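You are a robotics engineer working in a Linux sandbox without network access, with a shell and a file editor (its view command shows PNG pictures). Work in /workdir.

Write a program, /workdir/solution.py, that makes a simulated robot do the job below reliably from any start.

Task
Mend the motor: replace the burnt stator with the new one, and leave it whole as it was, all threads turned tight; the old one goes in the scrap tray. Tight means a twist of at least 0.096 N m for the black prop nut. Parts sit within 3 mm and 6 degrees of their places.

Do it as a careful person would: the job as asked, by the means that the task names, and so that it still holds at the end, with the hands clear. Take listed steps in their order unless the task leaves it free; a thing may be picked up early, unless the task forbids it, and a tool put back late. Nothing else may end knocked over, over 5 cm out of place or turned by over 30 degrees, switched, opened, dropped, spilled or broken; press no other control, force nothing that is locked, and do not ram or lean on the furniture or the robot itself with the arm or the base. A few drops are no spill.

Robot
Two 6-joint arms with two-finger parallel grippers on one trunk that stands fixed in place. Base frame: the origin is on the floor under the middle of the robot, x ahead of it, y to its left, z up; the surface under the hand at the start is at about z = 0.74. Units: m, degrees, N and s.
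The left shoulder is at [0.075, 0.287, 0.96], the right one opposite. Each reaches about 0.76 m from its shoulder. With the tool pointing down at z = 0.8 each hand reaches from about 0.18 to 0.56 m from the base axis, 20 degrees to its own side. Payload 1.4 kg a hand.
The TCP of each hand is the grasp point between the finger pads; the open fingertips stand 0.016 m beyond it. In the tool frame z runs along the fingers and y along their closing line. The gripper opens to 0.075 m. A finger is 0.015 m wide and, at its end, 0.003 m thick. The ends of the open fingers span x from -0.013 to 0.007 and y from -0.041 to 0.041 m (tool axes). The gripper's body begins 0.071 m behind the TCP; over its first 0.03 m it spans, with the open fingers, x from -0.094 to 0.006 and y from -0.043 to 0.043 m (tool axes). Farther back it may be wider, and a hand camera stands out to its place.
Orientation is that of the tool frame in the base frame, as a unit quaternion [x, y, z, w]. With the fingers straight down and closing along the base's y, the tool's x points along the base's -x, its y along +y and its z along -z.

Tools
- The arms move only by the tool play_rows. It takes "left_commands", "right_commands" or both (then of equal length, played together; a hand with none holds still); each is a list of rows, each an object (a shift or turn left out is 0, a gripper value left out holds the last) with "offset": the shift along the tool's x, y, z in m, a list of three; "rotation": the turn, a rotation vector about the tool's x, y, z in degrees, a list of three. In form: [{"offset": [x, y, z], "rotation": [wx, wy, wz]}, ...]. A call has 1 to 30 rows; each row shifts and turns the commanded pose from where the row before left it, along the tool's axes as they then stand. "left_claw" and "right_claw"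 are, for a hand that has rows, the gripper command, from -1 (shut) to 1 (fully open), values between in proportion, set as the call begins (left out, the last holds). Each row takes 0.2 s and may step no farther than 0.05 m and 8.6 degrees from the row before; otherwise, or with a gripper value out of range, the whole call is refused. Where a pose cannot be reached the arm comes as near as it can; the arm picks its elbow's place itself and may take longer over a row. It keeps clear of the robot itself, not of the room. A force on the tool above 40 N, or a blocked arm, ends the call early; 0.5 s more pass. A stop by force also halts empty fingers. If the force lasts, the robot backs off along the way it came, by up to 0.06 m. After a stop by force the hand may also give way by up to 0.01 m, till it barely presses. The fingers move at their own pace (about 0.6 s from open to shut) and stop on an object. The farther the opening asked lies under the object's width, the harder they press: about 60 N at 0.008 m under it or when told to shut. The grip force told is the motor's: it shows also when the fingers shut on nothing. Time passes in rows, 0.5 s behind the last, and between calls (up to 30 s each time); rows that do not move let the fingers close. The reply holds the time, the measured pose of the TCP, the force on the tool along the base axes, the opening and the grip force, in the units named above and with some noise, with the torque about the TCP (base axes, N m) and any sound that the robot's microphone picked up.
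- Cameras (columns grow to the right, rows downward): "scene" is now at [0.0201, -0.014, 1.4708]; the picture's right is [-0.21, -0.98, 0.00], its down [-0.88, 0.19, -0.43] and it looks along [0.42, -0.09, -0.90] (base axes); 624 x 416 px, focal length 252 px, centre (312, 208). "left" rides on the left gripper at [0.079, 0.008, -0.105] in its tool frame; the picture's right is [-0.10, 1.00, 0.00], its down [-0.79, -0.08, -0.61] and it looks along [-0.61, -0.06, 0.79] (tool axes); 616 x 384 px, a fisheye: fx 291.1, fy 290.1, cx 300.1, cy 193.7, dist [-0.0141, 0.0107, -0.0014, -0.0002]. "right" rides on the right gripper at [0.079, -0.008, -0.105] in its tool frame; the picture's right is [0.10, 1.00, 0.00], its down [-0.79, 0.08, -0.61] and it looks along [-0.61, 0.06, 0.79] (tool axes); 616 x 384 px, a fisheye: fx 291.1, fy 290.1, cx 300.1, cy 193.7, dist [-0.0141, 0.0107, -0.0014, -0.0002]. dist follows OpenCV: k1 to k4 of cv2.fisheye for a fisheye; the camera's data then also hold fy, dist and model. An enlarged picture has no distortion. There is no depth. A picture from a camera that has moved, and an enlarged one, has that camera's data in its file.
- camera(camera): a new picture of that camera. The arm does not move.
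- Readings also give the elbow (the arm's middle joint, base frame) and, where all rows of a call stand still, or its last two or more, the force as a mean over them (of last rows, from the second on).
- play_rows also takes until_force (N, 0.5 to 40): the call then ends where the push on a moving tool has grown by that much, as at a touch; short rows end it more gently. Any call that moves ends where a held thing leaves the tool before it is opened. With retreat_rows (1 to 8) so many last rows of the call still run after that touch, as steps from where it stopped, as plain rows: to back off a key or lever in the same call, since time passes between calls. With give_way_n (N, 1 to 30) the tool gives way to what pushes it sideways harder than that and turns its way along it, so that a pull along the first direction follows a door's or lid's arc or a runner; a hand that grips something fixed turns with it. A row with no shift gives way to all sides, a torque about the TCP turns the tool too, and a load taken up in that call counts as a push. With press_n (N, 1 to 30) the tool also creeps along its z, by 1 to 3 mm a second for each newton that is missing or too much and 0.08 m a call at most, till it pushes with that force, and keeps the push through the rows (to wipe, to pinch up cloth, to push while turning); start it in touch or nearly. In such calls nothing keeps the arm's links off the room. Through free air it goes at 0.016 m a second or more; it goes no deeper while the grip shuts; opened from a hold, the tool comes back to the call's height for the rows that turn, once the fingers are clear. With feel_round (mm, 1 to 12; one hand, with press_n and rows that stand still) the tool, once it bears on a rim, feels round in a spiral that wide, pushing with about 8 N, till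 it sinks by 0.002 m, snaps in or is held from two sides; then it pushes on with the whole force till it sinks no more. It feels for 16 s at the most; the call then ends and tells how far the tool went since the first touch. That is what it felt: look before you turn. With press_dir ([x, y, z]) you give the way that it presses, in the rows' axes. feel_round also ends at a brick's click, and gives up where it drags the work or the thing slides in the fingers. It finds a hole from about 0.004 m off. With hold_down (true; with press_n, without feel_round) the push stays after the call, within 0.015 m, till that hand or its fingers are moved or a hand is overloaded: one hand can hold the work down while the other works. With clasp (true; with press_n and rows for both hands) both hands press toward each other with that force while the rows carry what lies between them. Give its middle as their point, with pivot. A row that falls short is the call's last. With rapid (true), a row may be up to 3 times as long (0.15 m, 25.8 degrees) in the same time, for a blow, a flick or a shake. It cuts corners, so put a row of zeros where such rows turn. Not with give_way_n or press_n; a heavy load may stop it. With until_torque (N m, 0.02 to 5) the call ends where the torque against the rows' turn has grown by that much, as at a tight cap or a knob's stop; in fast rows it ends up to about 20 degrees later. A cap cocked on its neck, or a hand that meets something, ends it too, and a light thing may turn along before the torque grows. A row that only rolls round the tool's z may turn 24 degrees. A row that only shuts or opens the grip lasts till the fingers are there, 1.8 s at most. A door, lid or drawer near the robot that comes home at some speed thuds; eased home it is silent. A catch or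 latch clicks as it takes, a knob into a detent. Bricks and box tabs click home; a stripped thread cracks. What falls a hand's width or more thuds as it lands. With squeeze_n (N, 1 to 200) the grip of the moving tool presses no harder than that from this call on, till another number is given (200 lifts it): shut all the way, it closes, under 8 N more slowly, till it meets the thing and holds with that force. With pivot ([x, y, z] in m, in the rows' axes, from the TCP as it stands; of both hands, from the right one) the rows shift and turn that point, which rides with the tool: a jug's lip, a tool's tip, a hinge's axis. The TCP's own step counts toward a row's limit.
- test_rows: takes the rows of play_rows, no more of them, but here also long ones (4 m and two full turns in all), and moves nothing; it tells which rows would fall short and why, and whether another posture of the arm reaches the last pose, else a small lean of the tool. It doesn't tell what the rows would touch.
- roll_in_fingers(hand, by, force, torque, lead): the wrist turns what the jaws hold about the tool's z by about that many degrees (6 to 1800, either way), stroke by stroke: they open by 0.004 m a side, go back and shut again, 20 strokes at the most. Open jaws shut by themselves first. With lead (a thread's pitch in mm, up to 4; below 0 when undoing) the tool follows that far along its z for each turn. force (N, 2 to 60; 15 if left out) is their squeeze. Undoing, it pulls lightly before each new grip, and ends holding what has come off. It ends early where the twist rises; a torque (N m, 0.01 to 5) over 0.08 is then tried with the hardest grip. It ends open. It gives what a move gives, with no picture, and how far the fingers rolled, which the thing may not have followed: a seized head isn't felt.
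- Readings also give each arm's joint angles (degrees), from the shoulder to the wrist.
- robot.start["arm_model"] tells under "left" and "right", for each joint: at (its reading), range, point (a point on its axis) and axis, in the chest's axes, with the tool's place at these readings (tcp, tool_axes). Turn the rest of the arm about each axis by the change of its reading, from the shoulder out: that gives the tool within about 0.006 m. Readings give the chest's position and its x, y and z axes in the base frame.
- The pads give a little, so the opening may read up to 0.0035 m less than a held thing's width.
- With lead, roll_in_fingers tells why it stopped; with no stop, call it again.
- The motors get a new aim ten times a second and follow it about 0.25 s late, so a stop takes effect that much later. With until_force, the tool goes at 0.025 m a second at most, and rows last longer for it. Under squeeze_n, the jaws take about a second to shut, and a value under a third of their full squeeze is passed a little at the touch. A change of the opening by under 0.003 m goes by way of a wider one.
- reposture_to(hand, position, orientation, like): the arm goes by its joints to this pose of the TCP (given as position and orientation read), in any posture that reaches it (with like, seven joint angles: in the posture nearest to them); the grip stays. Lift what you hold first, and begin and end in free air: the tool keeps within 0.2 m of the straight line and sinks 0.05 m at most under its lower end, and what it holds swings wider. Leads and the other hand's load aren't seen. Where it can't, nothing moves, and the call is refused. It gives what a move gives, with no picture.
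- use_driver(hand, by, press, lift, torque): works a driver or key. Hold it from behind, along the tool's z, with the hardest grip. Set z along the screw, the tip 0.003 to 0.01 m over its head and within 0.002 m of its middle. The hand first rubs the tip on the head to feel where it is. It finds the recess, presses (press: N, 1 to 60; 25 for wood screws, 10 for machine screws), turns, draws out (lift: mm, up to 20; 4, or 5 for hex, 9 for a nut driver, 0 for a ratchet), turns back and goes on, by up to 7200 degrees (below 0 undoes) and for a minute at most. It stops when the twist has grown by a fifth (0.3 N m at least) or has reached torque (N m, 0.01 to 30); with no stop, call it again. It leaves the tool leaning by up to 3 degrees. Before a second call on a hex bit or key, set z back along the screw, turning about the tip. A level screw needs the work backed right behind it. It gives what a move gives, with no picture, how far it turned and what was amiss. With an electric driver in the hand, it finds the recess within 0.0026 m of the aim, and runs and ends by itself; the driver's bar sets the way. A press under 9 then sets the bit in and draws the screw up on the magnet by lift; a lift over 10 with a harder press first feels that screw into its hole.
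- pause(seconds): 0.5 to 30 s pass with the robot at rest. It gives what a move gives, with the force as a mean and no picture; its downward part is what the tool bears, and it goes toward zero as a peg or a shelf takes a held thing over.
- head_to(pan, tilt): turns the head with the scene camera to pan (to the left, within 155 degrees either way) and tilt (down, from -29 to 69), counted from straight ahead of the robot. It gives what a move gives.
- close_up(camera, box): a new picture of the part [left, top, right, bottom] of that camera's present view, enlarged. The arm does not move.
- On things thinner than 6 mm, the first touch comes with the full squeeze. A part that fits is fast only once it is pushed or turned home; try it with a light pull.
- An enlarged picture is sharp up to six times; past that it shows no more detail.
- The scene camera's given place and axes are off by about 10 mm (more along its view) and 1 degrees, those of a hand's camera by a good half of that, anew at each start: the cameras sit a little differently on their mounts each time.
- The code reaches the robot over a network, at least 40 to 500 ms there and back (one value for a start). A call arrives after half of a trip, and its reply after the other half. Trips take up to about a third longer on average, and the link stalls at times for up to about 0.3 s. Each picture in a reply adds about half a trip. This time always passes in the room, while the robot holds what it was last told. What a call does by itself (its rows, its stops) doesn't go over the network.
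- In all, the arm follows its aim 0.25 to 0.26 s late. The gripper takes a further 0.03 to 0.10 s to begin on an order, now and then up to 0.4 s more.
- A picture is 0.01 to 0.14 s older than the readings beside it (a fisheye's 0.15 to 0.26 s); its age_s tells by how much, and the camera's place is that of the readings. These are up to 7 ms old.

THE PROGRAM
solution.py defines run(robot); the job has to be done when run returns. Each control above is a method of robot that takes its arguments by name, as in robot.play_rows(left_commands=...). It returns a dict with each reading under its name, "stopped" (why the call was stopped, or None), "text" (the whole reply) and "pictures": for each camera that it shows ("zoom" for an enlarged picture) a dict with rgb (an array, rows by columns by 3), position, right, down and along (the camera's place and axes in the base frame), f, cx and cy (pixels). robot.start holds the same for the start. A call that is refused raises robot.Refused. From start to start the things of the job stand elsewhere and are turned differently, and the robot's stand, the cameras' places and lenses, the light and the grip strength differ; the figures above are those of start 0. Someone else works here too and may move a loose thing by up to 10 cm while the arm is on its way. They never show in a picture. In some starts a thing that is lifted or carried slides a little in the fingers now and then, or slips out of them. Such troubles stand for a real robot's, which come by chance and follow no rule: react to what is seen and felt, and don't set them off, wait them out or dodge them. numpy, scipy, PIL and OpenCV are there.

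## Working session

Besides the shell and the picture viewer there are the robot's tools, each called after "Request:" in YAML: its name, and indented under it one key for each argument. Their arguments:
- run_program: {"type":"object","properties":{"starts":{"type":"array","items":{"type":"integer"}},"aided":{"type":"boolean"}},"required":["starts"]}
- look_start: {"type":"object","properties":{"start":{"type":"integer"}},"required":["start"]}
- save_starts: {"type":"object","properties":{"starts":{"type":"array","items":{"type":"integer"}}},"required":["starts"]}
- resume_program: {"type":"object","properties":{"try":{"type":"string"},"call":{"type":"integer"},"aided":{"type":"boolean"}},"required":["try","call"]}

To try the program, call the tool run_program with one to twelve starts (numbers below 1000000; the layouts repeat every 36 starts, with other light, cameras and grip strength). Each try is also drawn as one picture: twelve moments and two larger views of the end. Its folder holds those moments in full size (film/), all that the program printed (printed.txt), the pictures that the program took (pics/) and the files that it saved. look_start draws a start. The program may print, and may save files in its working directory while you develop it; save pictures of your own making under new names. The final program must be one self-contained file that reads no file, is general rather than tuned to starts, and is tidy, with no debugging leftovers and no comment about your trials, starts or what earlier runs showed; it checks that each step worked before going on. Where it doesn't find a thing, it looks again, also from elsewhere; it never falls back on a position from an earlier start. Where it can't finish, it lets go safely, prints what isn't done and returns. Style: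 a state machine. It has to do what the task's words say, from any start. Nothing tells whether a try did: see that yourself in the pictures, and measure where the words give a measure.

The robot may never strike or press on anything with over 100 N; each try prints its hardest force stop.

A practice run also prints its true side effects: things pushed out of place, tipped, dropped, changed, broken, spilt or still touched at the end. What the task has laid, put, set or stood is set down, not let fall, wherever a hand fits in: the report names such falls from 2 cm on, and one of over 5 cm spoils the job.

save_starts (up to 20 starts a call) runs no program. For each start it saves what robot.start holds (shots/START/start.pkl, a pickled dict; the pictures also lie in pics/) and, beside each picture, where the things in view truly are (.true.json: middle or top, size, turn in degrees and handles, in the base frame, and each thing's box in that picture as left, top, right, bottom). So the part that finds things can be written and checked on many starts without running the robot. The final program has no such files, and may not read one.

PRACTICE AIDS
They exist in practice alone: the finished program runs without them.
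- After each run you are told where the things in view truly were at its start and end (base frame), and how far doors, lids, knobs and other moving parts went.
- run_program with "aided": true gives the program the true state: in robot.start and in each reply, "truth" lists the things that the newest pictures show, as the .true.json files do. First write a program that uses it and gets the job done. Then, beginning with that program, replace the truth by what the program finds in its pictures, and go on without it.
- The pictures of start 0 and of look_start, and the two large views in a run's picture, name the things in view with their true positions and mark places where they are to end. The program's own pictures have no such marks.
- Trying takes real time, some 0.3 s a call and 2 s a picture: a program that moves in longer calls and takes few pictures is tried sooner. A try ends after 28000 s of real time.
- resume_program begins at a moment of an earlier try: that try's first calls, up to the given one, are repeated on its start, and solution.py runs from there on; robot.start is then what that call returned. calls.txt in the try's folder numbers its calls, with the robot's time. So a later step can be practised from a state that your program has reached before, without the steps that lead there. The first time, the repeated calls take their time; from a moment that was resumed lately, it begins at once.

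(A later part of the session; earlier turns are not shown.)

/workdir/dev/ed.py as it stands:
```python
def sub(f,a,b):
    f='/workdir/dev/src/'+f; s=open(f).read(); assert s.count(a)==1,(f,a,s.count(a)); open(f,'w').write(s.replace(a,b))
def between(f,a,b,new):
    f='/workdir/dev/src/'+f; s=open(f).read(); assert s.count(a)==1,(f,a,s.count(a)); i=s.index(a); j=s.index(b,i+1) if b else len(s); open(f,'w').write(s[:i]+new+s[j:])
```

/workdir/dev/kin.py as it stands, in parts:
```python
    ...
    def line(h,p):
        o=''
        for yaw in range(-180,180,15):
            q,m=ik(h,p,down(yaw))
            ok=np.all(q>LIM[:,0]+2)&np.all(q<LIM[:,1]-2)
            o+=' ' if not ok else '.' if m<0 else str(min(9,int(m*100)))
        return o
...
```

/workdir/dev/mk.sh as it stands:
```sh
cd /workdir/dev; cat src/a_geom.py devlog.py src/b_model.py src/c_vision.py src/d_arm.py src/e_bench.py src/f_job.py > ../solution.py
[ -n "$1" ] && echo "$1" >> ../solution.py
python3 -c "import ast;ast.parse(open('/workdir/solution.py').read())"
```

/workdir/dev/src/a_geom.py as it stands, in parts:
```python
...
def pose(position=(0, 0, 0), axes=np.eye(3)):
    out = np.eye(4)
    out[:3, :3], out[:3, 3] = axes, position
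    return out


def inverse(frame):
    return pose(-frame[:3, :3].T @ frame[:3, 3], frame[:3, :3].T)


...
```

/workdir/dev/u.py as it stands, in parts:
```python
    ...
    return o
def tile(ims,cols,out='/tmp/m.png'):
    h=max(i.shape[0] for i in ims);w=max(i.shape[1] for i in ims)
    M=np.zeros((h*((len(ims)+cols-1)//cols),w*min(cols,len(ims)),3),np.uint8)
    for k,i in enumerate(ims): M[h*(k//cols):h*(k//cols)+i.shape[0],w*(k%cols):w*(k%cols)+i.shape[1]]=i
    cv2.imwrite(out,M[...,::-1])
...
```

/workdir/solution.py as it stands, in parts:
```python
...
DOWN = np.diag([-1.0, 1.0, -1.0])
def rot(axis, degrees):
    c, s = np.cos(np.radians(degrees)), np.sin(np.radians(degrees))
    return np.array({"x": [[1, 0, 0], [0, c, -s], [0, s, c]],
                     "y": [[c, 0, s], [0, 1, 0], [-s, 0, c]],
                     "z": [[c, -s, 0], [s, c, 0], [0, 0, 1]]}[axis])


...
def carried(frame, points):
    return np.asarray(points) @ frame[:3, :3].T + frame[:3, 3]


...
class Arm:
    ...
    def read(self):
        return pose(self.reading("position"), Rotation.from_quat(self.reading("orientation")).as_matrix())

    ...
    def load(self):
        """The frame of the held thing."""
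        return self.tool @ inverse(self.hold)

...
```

```bash
cd /workdir/runs; d=$(ls -d * | tail -1); wc $d/log.txt; head -90 $d/log.txt | cut -c1-190
```

```text
  558 12262 60629 020_start13/log.txt
[0]       TRUTH motor test stand [0.399, -0.198] [0.74, 0.856] yaw -95.0 tilt 0
[0]       TRUTH stator [0.345, 0.002] [0.74, 0.756] yaw -134.0 tilt 0
[0]       TRUTH motor bell [0.399, -0.198] [0.794, 0.816] yaw -95.0 tilt 0
[0]       TRUTH long propeller [0.399, -0.198] [0.816, 0.826] yaw -5.0 tilt 0
[0]       TRUTH orange collar [0.399, -0.198] [0.826, 0.835] yaw -95.0 tilt 0
[0]       TRUTH black prop nut [0.399, -0.198] [0.835, 0.847] yaw -95.0 tilt 0
[0]       TRUTH red spinner [0.399, -0.198] [0.848, 0.868] yaw -95.0 tilt 0
[0]       TRUTH burnt stator [0.399, -0.198] [0.786, 0.802] yaw -95.0 tilt 0
[0]       TRUTH scrap tray [0.479, -0.022] [0.74, 0.764] yaw 94.0 tilt 0
[0]       TRUTH motor leaflet [0.702, -0.248] [0.74, 1.005] yaw -130.0 tilt 0
[0] STATE survey None cpu 0
 .1 r 10  t 2.6 p [ 222.1 -399.4 1009.9] lag [ 2.1  0.6 -0.1] [-0.2 -0.1 -0.6] F [1.02, -0.78, 0.74] Tz -0.02 w 75.1 0.1 
 .2 l 10  t 5.2 p [ 202.2  237.7 1010.1] lag [ 2.2 -2.2  0.1] [-0.5 -0.1 -0.4] F [0.54, -0.55, 0.51] Tz -0.05 w 75.1 0.1 
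[3] likely motor stand [ 0.4    -0.2125] 85 0.84
[3] recognise motor stand q0.64 c0.76 [ 399.7 -212.4  745.1] d [-0.3  0.1  5.1] yaw 84.7 tilt 0.4
[3] likely scrap tray [ 0.49  -0.035] 5 1.0
[3] recognise scrap tray q1.00 c1.00 [483.6 -34.2 741.9] d [-6.4  0.8  1.9] yaw 3.9 tilt 0.2
[3] likely new stator [ 0.35 -0.01] 0 0.59
[3] recognise new stator q0.91 c0.31 [349.3 -10.2 738.6] d [-0.7 -0.2 -1.4] yaw 0.2 tilt 0.2
 .4 r 14 {'right_claw': 1.0} t 11.2 p [ 292.5 -240.4  930.2] lag [-2.8  0.3  0.2] [0.3 0.4 0.5] F [-0.38, 0.16, -0.14] Tz 0.0 w 75.1 0.1 
[6] fingers right 0.98 [-0.3001 -1.6778 -8.255 ]
 .7 r 8  t 14.0 p [ 292.6 -240.4  930.2] lag [-2.7  0.3  0.2] [0.3 0.4 0.5] F [0.42, 0.05, 0.06] Tz 0.02 w 75.1 0.1 
[8] sight q1.00 0.81 moved [  5.8 -15.4   1. ] turn 2.7 twist 0.0
[8] STATE choose None cpu 3
[8] MOVE spinner right cost 0.41 lean -0 yaws [10, -30] goal [ 0.4225 -0.4175  0.74  ] 45
[8] STATE pick_up spinner cpu 5
 .9 r 11 {'right_claw': -0.125} t 18.9 p [ 403.8 -214.1  906.2] lag [ 1.3 -0.3  0.8] [-0.4 -0.5  0.3] F [-1.68, -0.67, -0.47] Tz 0.02 w 33.1 0.2 
[10] sight q1.00 0.95 moved [-1.4 -1.2 -1.2] turn 1.1 twist 2.7
[10] recognise spinner q1.00 c1.00 [ 402.4 -213.8  848.3] d [0.  0.  0.3] yaw 85.0 tilt 0.0
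 .11 r 7  t 21.3 p [ 401.1 -213.9  879.9] lag [ 0.1 -0.4  1.9] [-0.6 -0.1  0.1] F [-0.42, -0.2, 0.88] Tz -0.01 w 33.1 0.3 
 .12 r 3  t 22.5 p [ 401.6 -213.7  877.4] lag [-0.6 -0.4  0.5] [-0.3  0.1 -0.4] F [0.76, 0.33, 0.32] Tz -0.01 w 33.1 0.0 
 .13 r 3  t 23.7 p [ 404.3 -212.2  878.7] lag [1.4 1.2 0.4] [-0.2 -0.1 -0.4] F [-1.9, -0.29, -0.41] Tz 0.0 w 33.1 0.0 
 .14 r 3  t 24.9 p [ 400.6 -214.5  876.3] lag [-0.3  0.5 -2.1] [-0.2  0.4 -0.2] F [1.67, 0.81, -0.25] Tz -0.03 w 33.1 0.0 
 .15 r 3  t 26.1 p [ 401.3 -213.7  879.7] lag [-1.5  0.5 -1.2] [-0.   0.2 -0.1] F [1.42, 0.87, -0.17] Tz -0.04 w 33.1 0.1 
 .16 r 3  t 27.3 p [ 404.2 -214.   880.3] lag [0.3 0.2 0.4] [ 0.1 -0.2 -0.2] F [-1.72, -0.22, -0.38] Tz -0.03 w 33.1 0.0 
 .17 r 3  t 28.5 p [ 403.5 -213.6  878.9] lag [1.4 0.4 0.4] [ 0.3 -0.3 -0.1] F [-1.45, -0.62, -0.37] Tz -0.02 w 33.1 0.1 
 .18 r 3  t 29.7 p [ 402.3 -213.5  878.4] lag [1.3 0.6 0. ] [ 0.4 -0.3  0. ] F [0.75, 0.35, 0.27] Tz -0.01 w 33.1 0.1 
[19] sight q1.00 0.95 moved [-0.   1.2 -0.5] turn 0.2 twist 3.2
[19] recognise spinner q1.00 c1.00 [ 402.5 -213.7  848.2] d [ 0.1  0.  -0. ] yaw 85.0 tilt 0.0
 .20 r 6  t 31.8 p [ 399.5 -214.3  858.7] lag [-1.5  0.2  0.9] [0.3 0.3 0. ] F [0.36, 0.1, 0.56] Tz 0.02 w 33.1 0.0 
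 .21 r 3  t 33.0 p [ 401.7 -213.3  857.7] lag [-2.2  0.6  0.9] [0.4 0.3 0.1] F [-0.15, 0.01, 0.42] Tz -0.01 w 33.1 0.1 
 .22 r 3  t 34.2 p [ 402.3 -213.5  857.7] lag [-2.4  0.9  0.9] [0.4 0.3 0.1] F [-1.54, -0.23, 0.21] Tz 0.0 w 33.1 0.1 
[23] sight q1.00 0.94 moved [-0.6  0.7  0.4] turn 0.2 twist 3.1
[23] recognise spinner q1.00 c1.00 [ 402.5 -213.7  848.2] d [ 0.2  0.  -0. ] yaw 87.3 tilt 0.0
 .24 r 3  t 35.8 p [ 403.2 -213.2  856.9] lag [-1.5  1.4  2.1] [ 0.4  0.2 -0.6] F [-0.65, 0.16, 0.61] Tz 0.02 w 33.1 0.1 
 .25 r 3  t 37.0 p [ 402.2 -214.2  855. ] lag [-1.6  1.   1.3] [ 0.3  0.2 -0.8] F [0.4, 0.11, 0.58] Tz -0.02 w 33.1 0.0 
 .26 r 3  t 38.2 p [ 402.7 -214.4  855.1] lag [-1.2  0.4  0.5] [ 0.2  0.1 -0.4] F [-1.54, -0.17, -0.19] Tz 0.0 w 33.1 0.1 
 .27 r 3  t 39.4 p [ 403.3 -214.4  855.4] lag [-0.3 -0.2  0.1] [ 0.3 -0.  -0.1] F [-1.62, -0.35, -0.21] Tz 0.03 w 33.1 0.1 
 .28 r 3  t 40.6 p [ 403.  -213.5  855.4] lag [ 0.3 -0.  -0.2] [ 0.3 -0.1  0.2] F [-0.12, -0.08, 0.12] Tz -0.03 w 33.1 0.1 
 .29 r 3  t 41.8 p [ 402.7 -213.   855.5] lag [ 0.5  0.8 -0.5] [ 0.2 -0.2  0.5] F [0.29, -0.22, 0.45] Tz 0.02 w 33.1 0.1 
 .30 r 3  t 43.0 p [ 402.1 -214.6  855.2] lag [ 0.3 -0.  -1.1] [ 0.1 -0.1  0.5] F [1.32, 0.1, -0.34] Tz 0.04 w 33.1 0.1 
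 .31 r 3  t 44.3 p [ 401.3 -214.   854.9] lag [-0.7 -0.3 -2. ] [0.1 0.1 0.6] F [1.21, 0.35, -0.53] Tz -0.01 w 33.1 0.0 
 .32 r 6 {'squeeze_n': 200, 'right_claw': -1.0} t 46.3 p [ 401.1 -213.5  855. ] lag [-0.9  0.2 -1.9] [0.3 0.1 0.5] F [-1.01, 0.04, -0.04] Tz 0.01 w 16.7 52.9 
[33]       TRUTH red spinner [0.399, -0.198] [0.85, 0.87] yaw -95.0 tilt 0
 .33 r 4  t 47.7 p [ 401.4 -213.4  856.9] lag [-0.6  0.3 -1.5] [0.3 0.1 0.5] F [-1.27, -0.33, 0.0] Tz 0.02 w 16.7 53.1 heard: pop
[34]       TRUTH red spinner [0.399, -0.198] [0.851, 0.872] yaw -95.0 tilt 0
 .34 r 4  t 49.1 p [ 401.6 -213.5  857.9] lag [-0.4  0.3 -2. ] [0.3 0.2 0.5] F [-0.38, -0.24, -0.63] Tz 0.0 w 16.7 53.2 
[35]       TRUTH red spinner [0.399, -0.198] [0.852, 0.872] yaw -95.0 tilt 0
 .35 r 4  t 50.5 p [ 401.5 -213.6  858.6] lag [-0.6  0.2 -2.8] [0.3 0.2 0.4] F [0.92, 0.04, -0.72] Tz 0.05 w 16.7 53.5 
[36]       TRUTH red spinner [0.399, -0.198] [0.853, 0.873] yaw -95.0 tilt 0
 .36 r 4  t 51.9 p [ 401.5 -213.3  860.3] lag [-0.6  0.5 -2.6] [0.3 0.2 0.5] F [0.34, -0.42, -1.14] Tz -0.01 w 16.7 52.8 
[37]       TRUTH red spinner [0.4, -0.198] [0.868, 0.888] yaw -95.0 tilt 0
 .37 r 6  t 53.8 p [ 402.6 -213.5  874.5] lag [ 0.5  0.3 -2.9] [0.3 0.1 0.4] F [0.03, 0.0, -1.1] Tz 0.04 w 16.7 52.9 
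[38] recognise spinner q0.85 c0.96 [ 404.1 -213.1  868.1] d [0.2 0.6 0.3] yaw 87.2 tilt 0.5
[38] hold [-0.5  1.4  6.4] [-75.    0.1   0.7]
[38] STATE lay_down spinner cpu 5
[39]       TRUTH red spinner [0.418, -0.405] [0.812, 0.833] yaw -137.0 tilt 1
 .39 r 16  t 57.8 p [ 419.7 -418.4  819.1] lag [-1.4 -1.5  2.7] [-0.3  0.2  0.6] F [-0.17, -0.13, 0.75] Tz 0.02 w 16.7 53.4 
[40] bare 64 0
[41]       TRUTH red spinner [0.419, -0.404] [0.769, 0.79] yaw -137.0 tilt 1
 .41 r 10  t 60.5 p [ 420.8 -417.2  775.8] lag [-1.7 -1.9  2.1] [-0.6  0.4  0.4] F [-0.4, -0.66, 0.9] Tz 0.03 w 16.7 53.2 
[42] recognise spinner q0.65 c0.95 [ 422.7 -418.1  768.4] d [ 0.6 -0.2 -0.9] yaw 45.3 tilt 0.4
[42] hold [-0.7  2.   7.3] [-75.5   0.5   0.5]
[43]       TRUTH red spinner [0.418, -0.402] [0.752, 0.773] yaw -138.0 tilt 1
 .43 r 5  t 62.3 p [ 419.8 -416.   759.1] lag [-2.4 -1.3  1.8] [-0.5  0.6  0.3] F [-1.86, 0.4, 0.35] Tz -0.01 w 16.7 53.3 
[44]       TRUTH red spinner [0.419, -0.402] [0.751, 0.772] yaw -138.0 tilt 1
 .44 r 4  t 63.8 p [ 420.5 -416.1  757.4] lag [-1.8 -1.4  1.6] [-0.5  0.4  0.3] F [-1.37, 0.34, 0.92] Tz 0.0 w 16.7 53.1 
[45]       TRUTH red spinner [0.419, -0.402] [0.749, 0.77] yaw -138.0 tilt 1
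 .45 r 4  t 65.2 p [ 420.6 -416.   755.9] lag [-1.8 -1.3  1.6] [-0.5  0.4  0.3] F [-1.88, 0.53, 0.32] Tz 0.01 w 16.7 53.5 
[46]       TRUTH red spinner [0.419, -0.402] [0.748, 0.769] yaw -138.0 tilt 1
 .46 r 4  t 66.7 p [ 421.1 -416.1  754.6] lag [-1.4 -1.5  1.8] [-0.5  0.4  0.3] F [-1.66, 0.55, 0.31] Tz -0.01 w 16.7 53.3 
[47]       TRUTH red spinner [0.42, -0.403] [0.747, 0.768] yaw -138.0 tilt 1
 .47 r 4  t 68.2 p [ 422.  -416.1  753.6] lag [-0.5 -1.5  2.3] [-0.6  0.3  0.3] F [-0.31, -0.12, 0.6] Tz 0.03 w 16.7 53.6 
[48]       TRUTH red spinner [0.42, -0.402] [0.745, 0.766] yaw -138.0 tilt 1
 .48 r 4  t 69.5 p [ 421.7 -416.2  751.5] lag [-0.9 -1.6  1.7] [-0.7  0.4  0.3] F [-0.69, 0.07, 0.56] Tz 0.04 w 16.7 52.6 
[49]       TRUTH red spinner [0.42, -0.402] [0.744, 0.765] yaw -138.0 tilt 1
 .49 r 4  t 71.0 p [ 421.9 -416.   750.5] lag [-0.8 -1.4  2.2] [-0.6  0.3  0.3] F [-0.63, 0.05, 0.7] Tz 0.03 w 16.7 52.8 
[50]       TRUTH red spinner [0.42, -0.402] [0.742, 0.762] yaw -138.0 tilt 1
 .50 r 4  t 72.3 p [ 421.4 -415.9  748.4] lag [-1.3 -1.3  1.6] [-0.6  0.3  0.3] F [-0.53, -0.06, 0.63] Tz 0.01 w 16.7 53.1 
[51]       TRUTH red spinner [0.42, -0.402] [0.74, 0.761] yaw -138.0 tilt 1
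```

```bash
cd /workdir/runs/020_start13; ls -l --time-style=full-iso dbg | awk '{print substr($7,1,8),$9}' | grep sight | tr '\n' ' '; echo; for d in ../006_*; do ls -l --time-style=full-iso $d/shot* | awk '{print substr($7,1,8)}' | sed -n '1p;$p' | tr '\n' ' '; echo $d; done; grep -v TRUTH log.txt | awk '/STATE loosen/{f=1} f' | sed -n '22,62p' | cut -c1-170; grep "TRUTH motor test" log.txt | cut -c1-90; tail -4 log.txt
```

```text
00:58:54 008_sight.jpg 00:59:02 010_sight.jpg 00:59:18 019_sight.jpg 00:59:26 023_sight.jpg 01:01:21 059_sight.jpg 01:01:37 068_sight.jpg 01:01:54 077_sight.jpg 01:02:09 085_sight.jpg 01:04:01 106_sight.jpg 01:06:10 133_sight.jpg 01:08:14 162_sight.jpg 01:10:35 189_sight.jpg 01:13:35 234_sight.jpg 01:16:56 284_sight.jpg 01:18:51 324_sight.jpg 01:18:57 327_sight.jpg 01:19:03 334_sight.jpg 01:19:59 368_sight.jpg 01:20:13 377_sight.jpg 01:20:21 381_sight.jpg 
22:27:04 22:28:05 ../006_start0
22:27:02 22:27:57 ../006_start10
22:27:05 22:27:56 ../006_start12
22:27:34 22:28:27 ../006_start15
22:28:03 22:28:41 ../006_start17
22:27:02 22:27:51 ../006_start22
22:27:33 22:28:24 ../006_start25
22:28:04 22:29:02 ../006_start33
22:27:30 22:28:24 ../006_start34
22:27:30 22:28:20 ../006_start6
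 .76 r 3  t 107.4 p [ 402.5 -213.8  845.9] lag [-1.8 -1.3  0.8] [-0.5  0.3  0.3] F [-1.81, -0.26, -0.14] Tz 0.01 w 38.7 0.1 
[77] sight q1.00 0.94 moved [-0.3 -0.5  0.7] turn 0.2 twist 3.1
[77] recognise prop nut q0.82 c0.99 [ 402.4 -213.8  835. ] d [ 0.1 -0.  -0. ] yaw 85.4 tilt 0.0
 .78 r 3  t 108.9 p [ 403.  -214.2  844. ] lag [-1.2 -1.8  1.4] [-0.2  0.2  0.7] F [-0.83, 0.03, 0.59] Tz 0.01 w 38.7 0.1 
 .79 r 3  t 110.1 p [ 402.9 -213.1  842.9] lag [-0.6 -1.2  0.9] [-0.1  0.2  0.5] F [-0.78, -0.17, 0.72] Tz 0.07 w 38.7 0.1 
 .80 r 3  t 111.3 p [ 402.6 -213.4  842.8] lag [-0.4 -0.8  0.2] [-0.   0.3  0.3] F [0.15, -0.25, 0.69] Tz 0.05 w 38.7 0.2 
 .81 r 3  t 112.5 p [ 400.8 -214.   842. ] lag [-2.  -1.1 -1.3] [-0.1  0.5  0.1] F [1.13, 0.52, -0.3] Tz 0.0 w 38.7 0.1 
 .82 r 3  t 113.7 p [ 403.2 -213.1  843.2] lag [-1.1 -0.5 -1.6] [-0.1  0.3 -0.1] F [-0.51, -0.28, -0.58] Tz 0.0 w 38.7 0.0 
 .83 r 3  t 115.0 p [ 402.7 -213.2  843.2] lag [-0.8  0.  -1.9] [-0.1  0.3 -0.2] F [1.25, 0.02, 0.14] Tz 0.01 w 38.7 0.0 
 .84 r 9  t 117.3 p [ 400.2 -214.1  842.2] lag [-2.  -0.4 -1.3] [0.  0.6 0.7] F [1.67, 0.44, -0.27] Tz 0.01 w 38.7 0.1 
[85] sight q1.00 0.92 moved [ 0.7  0.  -1.4] turn 0.4 twist 3.0
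[85] recognise prop nut q0.79 c0.99 [ 402.4 -213.8  835. ] d [-0.  -0.   0.1] yaw 85.4 tilt 0.0
 .86 r 3  t 118.9 p [ 402.4 -213.2  843.6] lag [-1.9  0.2 -1.2] [0.1 0.8 0.4] F [1.58, 0.11, -0.19] Tz 0.03 w 38.7 0.0 
 .87 r 6 {'squeeze_n': 35, 'right_claw': -1.0} t 121.3 p [ 401.9 -213.6  843.5] lag [-2.5 -0.2 -1.3] [0.1 0.7 0.3] F [-1.55, 0.03, -0.17] Tz 0.04 w 23.0 31.9 
 .88 r 15  t 124.9 p [ 403.4 -213.6  842.7] lag [ 1.   0.2 -2.1] [-0.1 -0.3 -0.8] F [2.55, 0.69, 0.3] Tz -0.06 w 23.0 31.4 
 .89 r 4 {'right_claw': 0.032} t 126.5 p [ 403.6 -214.   843.9] lag [ 1.2 -0.2 -0.9] [-0.  -0.2 -0.8] F [-0.42, -0.04, -0.96] Tz -0.02 w 39.1 0.1 
 .90 r 15  t 130.1 p [ 400.1 -215.7  842. ] lag [-2.1 -1.8 -1.8] [-0.3  0.3  0.7] F [1.81, 0.28, -0.1] Tz 0.0 w 39.1 0.1 
 .91 r 3  t 131.3 p [ 402.7 -213.9  843.5] lag [-1.8 -1.9 -2.2] [-0.4  0.4  0.4] F [0.34, -0.18, -0.62] Tz 0.02 w 39.1 0.0 
 .92 r 6 {'squeeze_n': 35, 'right_claw': -1.0} t 133.8 p [ 402.6 -213.7  844.2] lag [-1.9 -1.7 -1.5] [-0.4  0.4  0.4] F [-1.51, 0.2, -0.13] Tz 0.04 w 22.9 31.4 
 .93 r 15  t 137.3 p [ 404.5 -212.9  842.9] lag [ 2.   0.9 -2.1] [ 0.  -0.4 -0.7] F [2.64, 0.26, 0.1] Tz -0.02 w 23.0 32.1 
 .94 r 4 {'right_claw': 0.032} t 138.9 p [ 403.6 -213.7  843.5] lag [ 1.2  0.1 -1.5] [-0.  -0.2 -0.7] F [0.3, 0.02, -0.4] Tz -0.05 w 39.1 0.1 
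 .95 r 15  t 142.6 p [ 401.5 -215.2  842.4] lag [-0.8 -1.4 -1.6] [-0.2  0.4  0.5] F [2.06, 0.6, -0.34] Tz 0.03 w 39.1 0.1 
 .96 r 3  t 143.8 p [ 401.4 -213.8  844.1] lag [-1.7 -1.4 -1.6] [-0.3  0.7  0.5] F [1.83, 0.45, -0.29] Tz 0.0 w 39.1 0.0 
 .97 r 6 {'squeeze_n': 35, 'right_claw': -1.0} t 146.2 p [ 402.2 -212.9  843.9] lag [-1.  -0.5 -1.8] [-0.2  0.2  0.4] F [1.56, 0.35, -0.02] Tz 0.02 w 23.0 31.5 
 .98 r 15  t 149.8 p [ 404.1 -213.1  843.3] lag [ 1.6  0.7 -2. ] [ 0.  -0.5 -0.7] F [2.69, 0.39, -0.04] Tz -0.07 w 23.0 31.7 
 .99 r 4 {'right_claw': 0.032} t 151.4 p [ 403.3 -214.   844.4] lag [ 0.9 -0.2 -0.9] [ 0.1 -0.1 -0.8] F [0.75, 0.38, -1.24] Tz 0.0 w 39.1 0.0 
 .100 r 15  t 155.0 p [ 400.1 -214.2  842.8] lag [-2.2 -0.4 -1.5] [-0.2  0.6  0.6] F [1.46, 0.47, -0.62] Tz 0.04 w 39.1 0.1 
 .101 r 3  t 156.2 p [ 402.1 -213.8  844. ] lag [-2.5 -0.4 -1.8] [-0.3  0.9  0.3] F [1.52, 0.61, -0.75] Tz 0.02 w 39.1 0.1 
 .102 r 6 {'squeeze_n': 35, 'right_claw': -1.0} t 158.6 p [ 402.4 -213.7  844.2] lag [-2.2 -0.3 -1.6] [-0.1  0.8  0.3] F [1.48, 1.26, -0.16] Tz 0.04 w 23.0 31.2 
 .103 r 15  t 162.2 p [ 403.9 -213.2  843.2] lag [ 1.5  0.6 -2.3] [ 0.1 -0.2 -1. ] F [2.1, -0.23, -0.05] Tz -0.05 w 23.0 31.5 
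 .104 r 4 {'right_claw': 0.032} t 163.8 p [ 403.8 -213.7  843.9] lag [ 1.4  0.1 -1.6] [ 0.1 -0.4 -0.5] F [1.82, 0.35, -0.75] Tz 0.0 w 39.1 0.1 
 .105 r 15  t 167.4 p [ 399.9 -214.4  843.2] lag [-2.4 -0.7 -1.3] [-0.1  0.5  0.5] F [2.07, 0.46, -0.45] Tz 0.03 w 39.1 0.0 
[106] sight q1.00 0.92 moved [-0.2 -0.   0.1] turn 0.1 twist 2.6
[106] recognise prop nut q0.85 c0.99 [ 402.5 -213.8  836. ] d [ 0.1 -0.  -0.1] yaw 85.7 tilt 0.0
 .107 r 3  t 168.9 p [ 401.8 -214.1  844.1] lag [-3.  -0.9 -1.7] [-0.3  0.5  0.5] F [1.79, 0.41, -0.65] Tz 0.02 w 39.1 0.1 
 .108 r 6 {'squeeze_n': 35, 'right_claw': -1.0} t 171.3 p [ 402.2 -213.3  844.6] lag [-2.6 -0.2 -1.2] [-0.1  0.3  0.3] F [1.49, 0.04, -0.29] Tz 0.04 w 22.9 32.0 
 .109 r 15  t 174.9 p [ 403.9 -213.3  843.5] lag [ 1.5  0.5 -2.3] [ 0.1 -0.4 -1. ] F [1.75, 0.09, 0.24] Tz -0.04 w 23.0 31.6 
 .110 r 4 {'right_claw': 0.032} t 176.5 p [ 403.2 -213.9  844. ] lag [ 0.9 -0.1 -1.8] [ 0.1 -0.  -0.5] F [0.43, 0.26, -1.33] Tz -0.03 w 39.1 0.0 
 .111 r 15  t 180.1 p [ 400.5 -215.3  843.3] lag [-1.7 -1.5 -1.5] [-0.2  0.6  0.6] F [1.98, 0.66, -0.27] Tz 0.01 w 39.1 0.0 
 .112 r 3  t 181.4 p [ 401.3 -213.4  844.6] lag [-2.8 -1.1 -1.6] [-0.4  0.8  0.6] F [0.59, 0.29, -0.48] Tz 0.03 w 39.1 0.2 
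 .113 r 3  t 182.6 p [ 402.8 -213.9  845.3] lag [-2.4 -1.2 -1.1] [-0.5  0.9  0.5] F [-0.21, 0.33, -0.79] Tz 0.05 w 39.1 0.1 
[0]       TRUTH motor test stand [0.399, -0.198] [0.74, 0.856] yaw -95.0 tilt 0
[185]       TRUTH motor test stand [0.4, -0.194] [0.74, 0.857] yaw -94.0 tilt 0
[230]       TRUTH motor test stand [0.4, -0.194] [0.74, 0.856] yaw -93.0 tilt 0
[248]       TRUTH motor test stand [0.401, -0.193] [0.74, 0.856] yaw -93.0 tilt 0
[267]       TRUTH motor test stand [0.402, -0.192] [0.74, 0.857] yaw -92.0 tilt 0
 .380 r 3  t 653.2 p [ 402.7 -213.8  828. ] lag [-1.  -1.4  0.8] [-0.3 -0.1 -0.5] F [-1.71, -0.51, 0.03] Tz 0.0 w 36.7 0.1 
[381] sight q0.99 0.87 moved [ -1.5   2.5 -12.4] turn 0.7 twist 6.3
[381] recognise propeller q0.26 c0.86 [ 403.3 -227.   828.8] d [  1.  -13.2  10.2] yaw 84.6 tilt 30.2
[381] TROUBLE the propeller doesn't show where it was
```

```bash
cd /workdir/runs/020_start13; grep -E "^ \.(17[7-9]|18[0-8]) " log.txt | cut -c1-150;  grep -E "sight|recog|hold|MOVE" log.txt | tail -32 | cut -c1-150; cat > /workdir/dev/m.py <<'EOF'
import sys,glob,cv2,os
sys.path.insert(0,'/workdir/dev')
from u import tile
sz=int(sys.argv[1]);fs=[f for a in sys.argv[2:] for f in sorted(glob.glob(a))]
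ims=[]
for f in fs:
    im=cv2.imread(f)[...,::-1];im=cv2.resize(im,(sz,sz*im.shape[0]//im.shape[1]),interpolation=cv2.INTER_AREA);cv2.putText(im,os.path.abspath(f).split('start')[-1].replace('/dbg/',' ')[:-4],(4,14),0,.45,(255,255,0),1);ims.append(im)
if os.path.exists('/tmp/m.png'): os.remove('/tmp/m.png')
tile(ims,max(1,1850//sz))
EOF
python3 /workdir/dev/m.py 460 'dbg/368*' 'dbg/377*' 'dbg/381*'
```

```text
 .177 r 15  t 322.4 p [ 399.6 -215.1  845.9] lag [-2.7 -1.3 -1.4] [-0.2  0.6  0.4] F [1.12, 0.05, -0.17] Tz 0.02 w 38.9 0.0 
 .178 r 3  t 323.6 p [ 401.9 -213.6  846.7] lag [-3.2 -1.1 -2. ] [-0.5  0.7  0.3] F [0.54, -0.11, -0.2] Tz -0.01 w 38.9 0.0 
 .179 r 6 {'squeeze_n': 35, 'right_claw': -1.0} t 326.0 p [ 402.5 -213.8  846.8] lag [-2.7 -1.3 -1.9] [-0.4  0.6  0.3] F [0.89, 0.39, -0.03] Tz -0.02 
 .180 r 15  t 329.6 p [ 403.8 -213.4  846.1] lag [ 1.4  0.4 -2.4] [ 0.1 -0.3 -1. ] F [0.25, -0.27, 0.0] Tz -0.06 w 22.9 31.7 
 .181 r 4  t 331.0 p [ 403.7 -213.3  846.4] lag [ 1.3  0.6 -3.6] [ 0.1 -0.3 -0.8] F [-0.73, -0.81, -1.76] Tz -0.05 w 22.9 31.6 
 .182 r 4  t 332.4 p [ 403.8 -213.4  846.6] lag [ 1.3  0.5 -4.9] [ 0.2 -0.2 -0.6] F [-2.62, -2.21, -6.26] Tz -0.05 w 22.9 31.7 
 .183 r 4  t 333.8 p [ 403.9 -213.2  846.9] lag [ 1.4  0.7 -6.1] [ 0.2 -0.2 -0.5] F [-3.1, -2.75, -8.9] Tz 0.02 w 22.9 31.2 
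 .184 r 4  t 335.2 p [ 404.1 -212.7  847.2] lag [ 1.6  1.2 -7.3] [ 0.3 -0.2 -0.4] F [-1.49, -2.22, -9.25] Tz -0.03 w 22.9 31.2 
 .185 r 4  t 336.6 p [ 404.8 -210.7  847.9] lag [ 2.3  3.1 -8.1] [ 1.2 -0.1 -0.4] F [-2.12, -1.05, -11.76] Tz 0.02 w 22.9 31.6 
 .186 r 4  t 338.0 p [ 405.  -210.2  847.1] lag [ 2.5  3.6 -3.2] [ 1.2 -0.1 -0.4] F [0.21, -0.29, -4.25] Tz 0.0 w 22.9 31.0 
 .187 r 4 {'right_claw': 0.032} t 339.6 p [ 402.8 -213.   848.9] lag [ 0.4  0.9 -1.4] [ 0.5  0.1 -0.4] F [0.9, 0.38, -2.03] Tz -0.02 w 38.9 0.1 
 .188 r 15  t 343.3 p [ 400.5 -213.7  846.9] lag [-1.8  0.1 -0.6] [-0.1  0.5  0.5] F [1.8, 0.73, -0.49] Tz 0.07 w 38.9 0.1 
[162] recognise prop nut q0.84 c0.99 [ 402.3 -213.8  838.1] d [-0.  -0.   0.1] yaw 85.5 tilt 0.0
[189] sight q1.00 0.91 moved [-1.3 -3.6  0.1] turn 1.3 twist 2.8
[189] recognise prop nut q0.79 c1.00 [ 402.3 -213.8  839.1] d [-0. -0. -0.] yaw 85.1 tilt 0.0
[234] sight q1.00 0.93 moved [-0.3 -0.7  0. ] turn 0.5 twist 3.9
[234] recognise prop nut q0.80 c0.99 [ 402.3 -213.9  840. ] d [-0.  -0.1 -0. ] yaw 84.7 tilt 0.1
[284] sight q1.00 0.93 moved [-2.2 -1.4  0.1] turn 1.5 twist 4.4
[284] recognise prop nut q0.80 c1.00 [ 402.3 -213.8  841. ] d [-0.  -0.1 -0. ] yaw 84.7 tilt 0.2
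[300] recognise prop nut q0.70 c1.00 [ 403.6 -213.1  867.2] d [-0.1  0.1 -1. ] yaw 130.0 tilt 0.6
[300] hold [-0.1  0.1  9.5] [-75.8  -0.6  -0.3]
[300] MOVE prop nut right cost 0.45 lean 1 yaws [89] goal [ 0.2975 -0.29    0.74  ] 165
[304] recognise prop nut q0.73 c0.99 [ 299.2 -290.4  769.5] d [ 0.  -0.2  0.2] yaw 165.8 tilt 0.5
[304] hold [-0.1 -0.   9.3] [-76.6  -0.7  -0.4]
[322] recognise prop nut q0.63 c0.99 [ 297.5 -291.8  739.3] d [-0.  -0.9  4.3] yaw 166.0 tilt 1.3
[322] MOVE collar right cost 0.66 lean 5 yaws [85, 60] goal [ 0.52  -0.205  0.74 ] 60
[324] sight q1.00 0.96 moved [-3.1 -2.4  3. ] turn 0.9 twist 5.8
[324] recognise collar q0.92 c0.95 [ 402.4 -213.7  825.8] d [ 0.1  0.1 -0.2] yaw 85.7 tilt 0.6
[327] sight q1.00 0.95 moved [-0.5  1.4 -0.2] turn 0.3 twist 6.4
[327] recognise collar q0.92 c0.94 [ 402.4 -213.7  825.7] d [ 0.1  0.1 -0.2] yaw 84.2 tilt 1.2
[334] sight q1.00 0.95 moved [ 0.2 -0.3 -0.5] turn 0.2 twist 6.3
[334] recognise collar q0.89 c0.92 [ 402.4 -213.8  825.7] d [ 0.  -0.1  0.1] yaw 82.7 tilt 2.8
[347] recognise collar q0.81 c0.99 [ 404.4 -212.1  867.5] d [ 0.2 -0.1 -0.7] yaw 82.9 tilt 4.9
[347] hold [-0.1 -0.   8.6] [-0.6 -6.1  0.6]
[351] recognise collar q0.99 c0.99 [ 521.5 -204.8  769.4] d [ 0.   0.1 -0.3] yaw 60.1 tilt 6.2
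[351] hold [-0.2 -0.1  8.6] [-0.6 -6.   0.4]
[366] recognise collar q0.90 c0.97 [ 520.3 -205.   739.9] d [0.4 1.1 0.4] yaw 60.2 tilt 2.9
[366] MOVE propeller right cost 0.41 lean -0 yaws [85, 70] goal [ 0.3    -0.1625  0.74  ] 70
[368] sight q0.98 0.93 moved [ 0.5 -0.  -0.5] turn 0.6 twist 6.1
[368] recognise propeller q0.84 c0.99 [ 402.3 -214.6  817.1] d [-0.  -0.8  1.1] yaw 84.7 tilt 6.2
[377] sight q0.99 0.92 moved [-0.   1.1 -3. ] turn 0.4 twist 6.5
[377] recognise propeller q0.72 c0.97 [ 402.1 -216.7  818.6] d [-0.2 -2.9  1.5] yaw 84.7 tilt 13.8
[381] sight q0.99 0.87 moved [ -1.5   2.5 -12.4] turn 0.7 twist 6.3
[381] recognise propeller q0.26 c0.86 [ 403.3 -227.   828.8] d [  1.  -13.2  10.2] yaw 84.6 tilt 30.2
```

View /tmp/m.png

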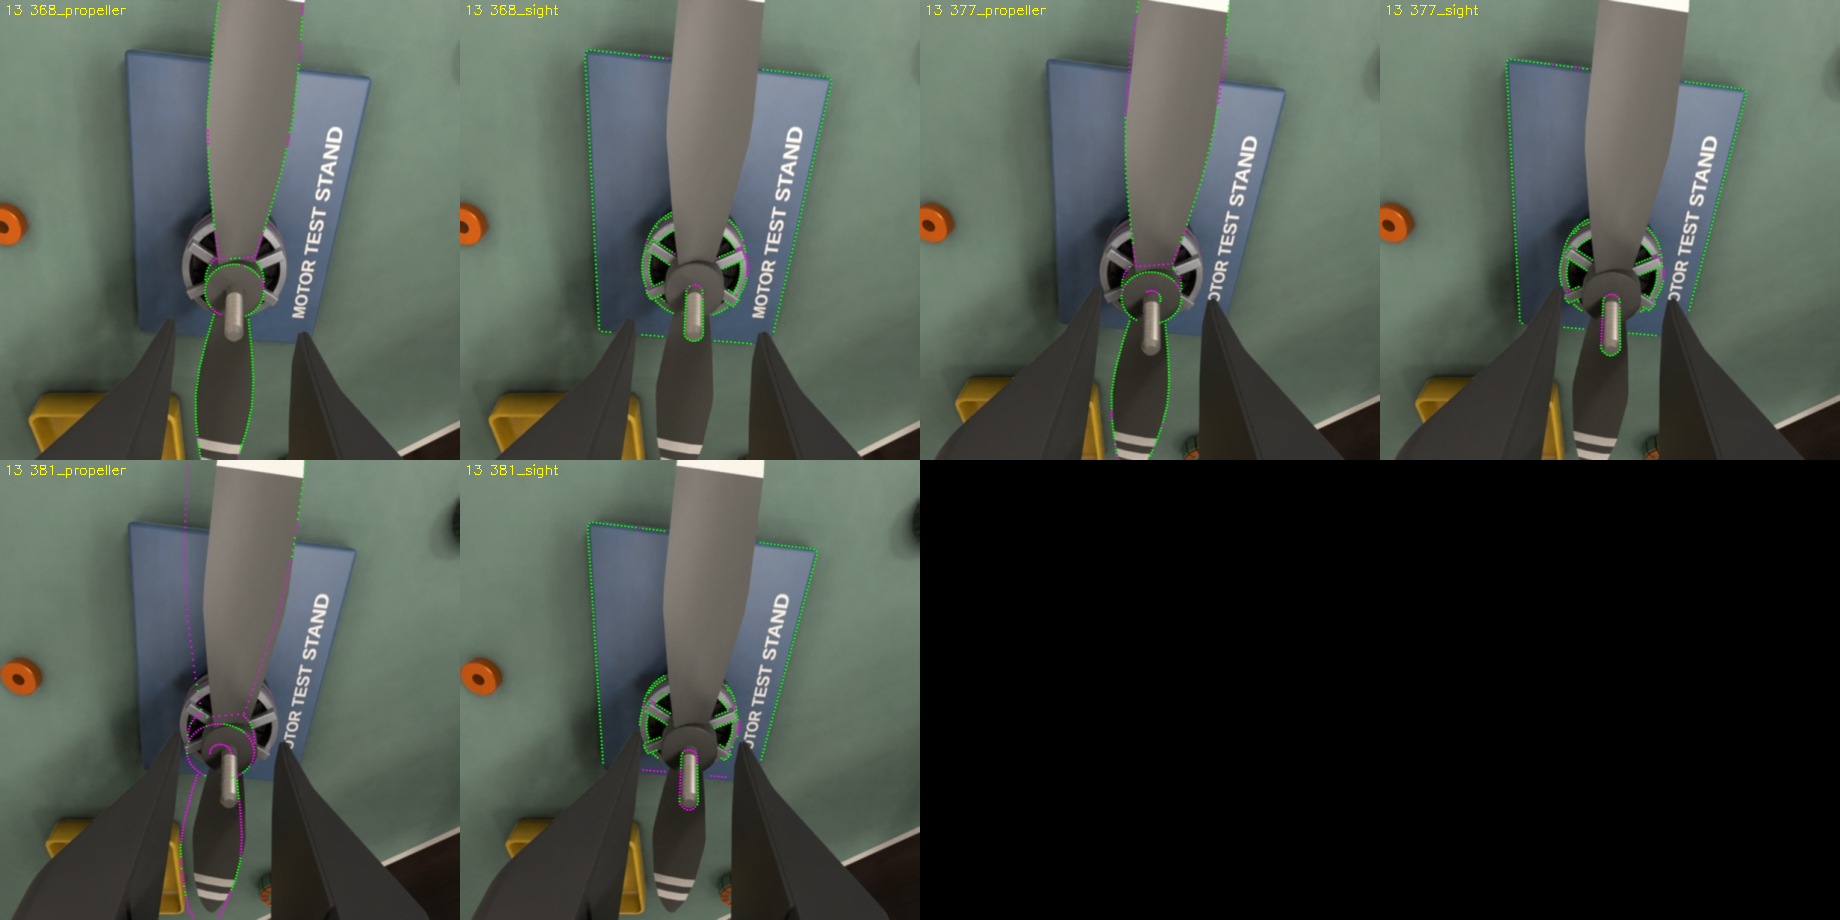

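```bash
cd /workdir/dev; python3 - <<'EOF'
from ed import *
sub('a_geom.py','    return pose(-frame[:3, :3].T @ frame[:3, 3], frame[:3, :3].T)','    return np.linalg.inv(frame)')
EOF
sh mk.sh '
def run(robot):
    robot=Spy(robot);J=Job(robot);A=J.arms[0];J.arms[1].withdraw();D=[]
    def rec(tag): D.append((tag,A.aim.copy(),A.read.copy(),A.reading("joint angles"),A.reading("mean force")))
    T=pose((.38,-.2,.93),tool_axes(15))
    A.drive([T]);rec("go")
    for k in range(3): A.drive(rest=2);rec("rest")
    for d in [(0,0,-1)]*8+[(0,0,1)]*8+[(1,0,0)]*8+[(-1,0,0)]*8+[(.3,0,0)]*8+[(0,1,0)]*6+[(0,-1,0)]*6+[(0,.3,0)]*6:
        A.drive([pose(np.array(d)/1000)@A.aim],rest=3);rec(d)
    for k in range(2): A.drive(rest=2);rec("rest")
    pickle.dump(D,open("D.pkl","wb"))
'
```

```text
(no output)
```

Request:
run_program:
  starts: [13,1,3,4]
  aided: true

```text
start 13: the program ran to its end; ended at 92 s after 65 calls; force stops 0; side effects: none; picture: runs/021_start13/film.png
truly, at the start (base frame, m): motor test stand middle [0.399, -0.198, 0.798], turned -95.0 degrees; stator middle [0.345, 0.002, 0.748], turned -134.0 degrees; motor bell middle [0.399, -0.198, 0.805], turned -95.0 degrees; long propeller middle [0.399, -0.198, 0.821], turned -5.0 degrees; orange collar middle [0.399, -0.198, 0.83], turned -95.0 degrees; black prop nut middle [0.399, -0.198, 0.841], turned -95.0 degrees; red spinner middle [0.399, -0.198, 0.858], turned -95.0 degrees; burnt stator middle [0.399, -0.198, 0.794], turned -95.0 degrees; scrap top [0.479, -0.022, 0.744], turned 94.0 degrees; red motor arm middle [0.34, -0.47, 0.76], turned -45.0 degrees; silver motor arm middle [0.296, -0.514, 0.76], turned -45.0 degrees; silver motor arm middle [0.252, -0.557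, 0.76], turned -45.0 degrees; blue flight controller middle [0.439, -0.577, 0.744], turned -135.0 degrees; red motor arm middle [0.208, -0.601, 0.76], turned -45.0 degrees; scrap tray middle [0.479, -0.022, 0.752], turned 94.0 degrees; motor leaflet middle [0.702, -0.248, 0.873], turned -130.0 degrees
truly, at the end (base frame, m): motor test stand middle [0.399, -0.198, 0.798], turned -95.0 degrees; stator middle [0.345, 0.002, 0.748], turned -134.0 degrees; motor bell middle [0.399, -0.198, 0.805], turned -95.0 degrees; long propeller middle [0.399, -0.198, 0.821], turned -5.0 degrees; orange collar middle [0.399, -0.198, 0.83], turned -95.0 degrees; black prop nut middle [0.399, -0.198, 0.841], turned -95.0 degrees; red spinner middle [0.399, -0.198, 0.858], turned -95.0 degrees; burnt stator middle [0.399, -0.198, 0.794], turned -95.0 degrees; scrap top [0.479, -0.022, 0.744], turned 94.0 degrees; scrap tray middle [0.479, -0.022, 0.752], turned 94.0 degrees; motor leaflet middle [0.702, -0.248, 0.873], turned -130.0 degrees; red motor arm middle [0.34, -0.47, 0.76], turned -45.0 degrees; silver motor arm middle [0.296, -0.514, 0.76], turned -45.0 degrees; blue flight controller middle [0.439, -0.577, 0.744], turned -135.0 degrees; silver motor arm middle [0.252, -0.557, 0.76], turned -45.0 degrees

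start 1: the program ran to its end; ended at 89 s after 65 calls; force stops 0; side effects: none; picture: runs/021_start1/film.png
truly, at the start (base frame, m): motor test stand middle [0.439, -0.025, 0.798], turned -91.0 degrees; stator middle [0.532, 0.074, 0.748], turned -49.0 degrees; motor bell middle [0.439, -0.025, 0.805], turned -91.0 degrees; long propeller middle [0.439, -0.025, 0.821], turned -1.0 degrees; orange collar middle [0.439, -0.025, 0.83], turned -91.0 degrees; black prop nut middle [0.439, -0.025, 0.841], turned -91.0 degrees; red spinner middle [0.439, -0.025, 0.858], turned -91.0 degrees; burnt stator middle [0.439, -0.025, 0.794], turned -91.0 degrees; scrap top [0.589, 0.196, 0.744], turned -135.0 degrees; scrap tray middle [0.589, 0.196, 0.752], turned -135.0 degrees; red motor arm middle [0.375, -0.364, 0.76], turned -45.0 degrees; silver motor arm middle [0.331, -0.408, 0.76], turned -45.0 degrees; motor leaflet middle [0.624, -0.224, 0.873], turned -127.0 degrees; silver motor arm middle [0.287, -0.451, 0.76], turned -45.0 degrees
truly, at the end (base frame, m): motor test stand middle [0.439, -0.025, 0.798], turned -91.0 degrees; stator middle [0.532, 0.074, 0.748], turned -49.0 degrees; motor bell middle [0.439, -0.025, 0.805], turned -91.0 degrees; long propeller middle [0.439, -0.025, 0.821], turned -1.0 degrees; orange collar middle [0.439, -0.025, 0.83], turned -91.0 degrees; black prop nut middle [0.439, -0.025, 0.841], turned -91.0 degrees; red spinner middle [0.439, -0.025, 0.858], turned -91.0 degrees; burnt stator middle [0.439, -0.025, 0.794], turned -91.0 degrees; scrap top [0.589, 0.196, 0.744], turned -135.0 degrees; red motor arm middle [0.375, -0.364, 0.76], turned -45.0 degrees; motor leaflet middle [0.624, -0.224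, 0.873], turned -127.0 degrees; silver motor arm middle [0.331, -0.408, 0.76], turned -45.0 degrees; silver motor arm middle [0.287, -0.451, 0.76], turned -45.0 degrees; blue flight controller middle [0.474, -0.471, 0.744], turned -135.0 degrees; red motor arm middle [0.243, -0.495, 0.76], turned -45.0 degrees; green canopy middle [0.424, -0.535, 0.75], turned -135.0 degrees

start 3: the program ran to its end; ended at 99 s after 65 calls; force stops 0; side effects: none; picture: runs/021_start3/film.png
truly, at the start (base frame, m): motor test stand middle [0.447, -0.038, 0.798], turned -147.0 degrees; stator middle [0.255, -0.132, 0.748], turned 35.0 degrees; motor bell middle [0.447, -0.038, 0.805], turned -147.0 degrees; long propeller middle [0.447, -0.038, 0.821], turned -57.0 degrees; orange collar middle [0.447, -0.038, 0.83], turned -147.0 degrees; black prop nut middle [0.447, -0.038, 0.841], turned -147.0 degrees; red spinner middle [0.447, -0.038, 0.858], turned -147.0 degrees; burnt stator middle [0.447, -0.038, 0.794], turned -147.0 degrees; scrap top [0.554, 0.09, 0.744], turned -135.0 degrees; motor leaflet middle [0.544, -0.24, 0.873], turned -143.0 degrees; scrap tray middle [0.554, 0.09, 0.752], turned -135.0 degrees
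truly, at the end (base frame, m): motor test stand middle [0.447, -0.038, 0.798], turned -147.0 degrees; stator middle [0.255, -0.132, 0.748], turned 35.0 degrees; motor bell middle [0.447, -0.038, 0.805], turned -147.0 degrees; long propeller middle [0.447, -0.038, 0.821], turned -57.0 degrees; red spinner middle [0.447, -0.038, 0.858], turned -147.0 degrees; scrap top [0.554, 0.09, 0.744], turned -135.0 degrees; motor leaflet middle [0.544, -0.24, 0.873], turned -143.0 degrees; red motor arm middle [0.34, -0.47, 0.76], turned -45.0 degrees; silver motor arm middle [0.296, -0.514, 0.76], turned -45.0 degrees; scrap tray middle [0.554, 0.09, 0.752], turned -135.0 degrees; blue flight controller middle [0.439, -0.577, 0.744], turned -135.0 degrees; silver motor arm middle [0.252, -0.557, 0.76], turned -45.0 degrees

start 4: the program ran to its end; ended at 107 s after 65 calls; force stops 0; side effects: none; picture: runs/021_start4/film.png
truly, at the start (base frame, m): motor test stand middle [0.492, -0.136, 0.798], turned -116.0 degrees; stator middle [0.376, -0.014, 0.748], turned 26.0 degrees; motor bell middle [0.492, -0.136, 0.805], turned -116.0 degrees; long propeller middle [0.492, -0.136, 0.821], turned -26.0 degrees; orange collar middle [0.492, -0.136, 0.83], turned -116.0 degrees; black prop nut middle [0.492, -0.136, 0.841], turned -116.0 degrees; red spinner middle [0.492, -0.136, 0.858], turned -116.0 degrees; burnt stator middle [0.492, -0.136, 0.794], turned -116.0 degrees; scrap top [0.554, 0.09, 0.744], turned -135.0 degrees; red motor arm middle [0.34, -0.47, 0.76], turned -45.0 degrees; silver motor arm middle [0.296, -0.514, 0.76], turned -45.0 degrees; scrap tray middle [0.554, 0.09, 0.752], turned -135.0 degrees; motor leaflet middle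 [0.648, -0.32, 0.873], turned -122.0 degrees; silver motor arm middle [0.252, -0.557, 0.76], turned -45.0 degrees; blue flight controller middle [0.439, -0.577, 0.744], turned -135.0 degrees
truly, at the end (base frame, m): motor test stand middle [0.492, -0.136, 0.798], turned -116.0 degrees; stator middle [0.376, -0.014, 0.748], turned 26.0 degrees; motor bell middle [0.492, -0.136, 0.805], turned -116.0 degrees; long propeller middle [0.492, -0.136, 0.821], turned -26.0 degrees; orange collar middle [0.492, -0.136, 0.83], turned -116.0 degrees; black prop nut middle [0.492, -0.136, 0.841], turned -116.0 degrees; red spinner middle [0.492, -0.136, 0.858], turned -116.0 degrees; burnt stator middle [0.492, -0.136, 0.794], turned -116.0 degrees; scrap top [0.554, 0.09, 0.744], turned -135.0 degrees; motor leaflet middle [0.648, -0.32, 0.873], turned -122.0 degrees; red motor arm middle [0.34, -0.47, 0.76], turned -45.0 degrees; scrap tray middle [0.554, 0.09, 0.752], turned -135.0 degrees; silver motor arm middle [0.296, -0.514, 0.76], turned -45.0 degrees; blue flight controller middle [0.439, -0.577, 0.744], turned -135.0 degrees; silver motor arm middle [0.252, -0.557, 0.76], turned -45.0 degrees
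```

```bash
cd /workdir/dev; cat > j1.py <<'EOF'
from u import *
import os;os.chdir('/tmp')
exec(open('/workdir/solution.py').read())
def ik(aim):
    wrist = carried(aim, (-0.044, 0, -0.1663)) - (0.06,-.3,.96)
    swing = np.degrees(np.arctan2(wrist[1], wrist[0]))
    local = rot("z", -swing) @ aim[:3, :3] @ DOWN
    pitch = np.arctan2(local[0, 2], local[2, 2])
    sway, roll = -np.arcsin(local[1, 2]), np.arctan2(local[1, 0], local[1, 1])
    out, up = np.hypot(*wrist[:2]) + 0.074 * np.sin(pitch) - 0.02, wrist[2] + 0.074 * np.cos(pitch)
    upper, fore, span = 0.264, 0.25224, np.hypot(out, up)
    bend = np.arccos(np.clip((span ** 2 - upper ** 2 - fore ** 2) / (2 * upper * fore), -1, 1))
    lift = np.arctan2(out, up) - np.arctan2(fore * np.sin(bend), upper + fore * np.cos(bend))
    lift, elbow, pitch, sway, roll = np.degrees([lift, bend + 0.2402, pitch, sway, roll])
    return np.array([swing, lift, elbow, pitch - lift - elbow + 180, 90 - sway, roll])
def plot(Y,w=900,h=200,scale=60,cols=((255,0,0),(0,160,0),(0,0,255),(200,140,0),(200,0,200),(0,180,180))):
    im=np.full((h,w,3),255,np.uint8);cv2.line(im,(0,h//2),(w,h//2),(180,180,180));cv2.rectangle(im,(0,0),(w-1,h-1),(0,0,0))
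    for s in(-1,1): cv2.line(im,(0,int(h//2+s*scale)),(w,int(h//2+s*scale)),(225,225,225))
    for y,c in zip(np.array(Y).T,cols):
        P=np.c_[np.linspace(5,w-5,len(y)),h/2-y*scale].astype(np.int32);cv2.polylines(im,[P],False,c,1,cv2.LINE_AA)
        for p in P: cv2.circle(im,tuple(p),2,c,-1)
    return im
if __name__=='__main__':
  ims=[]
  for f in sorted(glob.glob('/workdir/runs/021*/D.pkl')):
    D=pickle.load(open(f,'rb'));a=np.array([ik(d[1]) for d in D]);r=np.array([ik(d[2]) for d in D]);print(f)
    for j in range(6): ims.append(plot(np.c_[a[:,j]-a[0,j],r[:,j]-a[0,j]],620,200,45))
  tile(ims,3)
EOF
rm -f /tmp/m.png; python3 j1.py
```

```text
/workdir/runs/021_start1/D.pkl
/workdir/runs/021_start13/D.pkl
/workdir/runs/021_start3/D.pkl
/workdir/runs/021_start4/D.pkl
```

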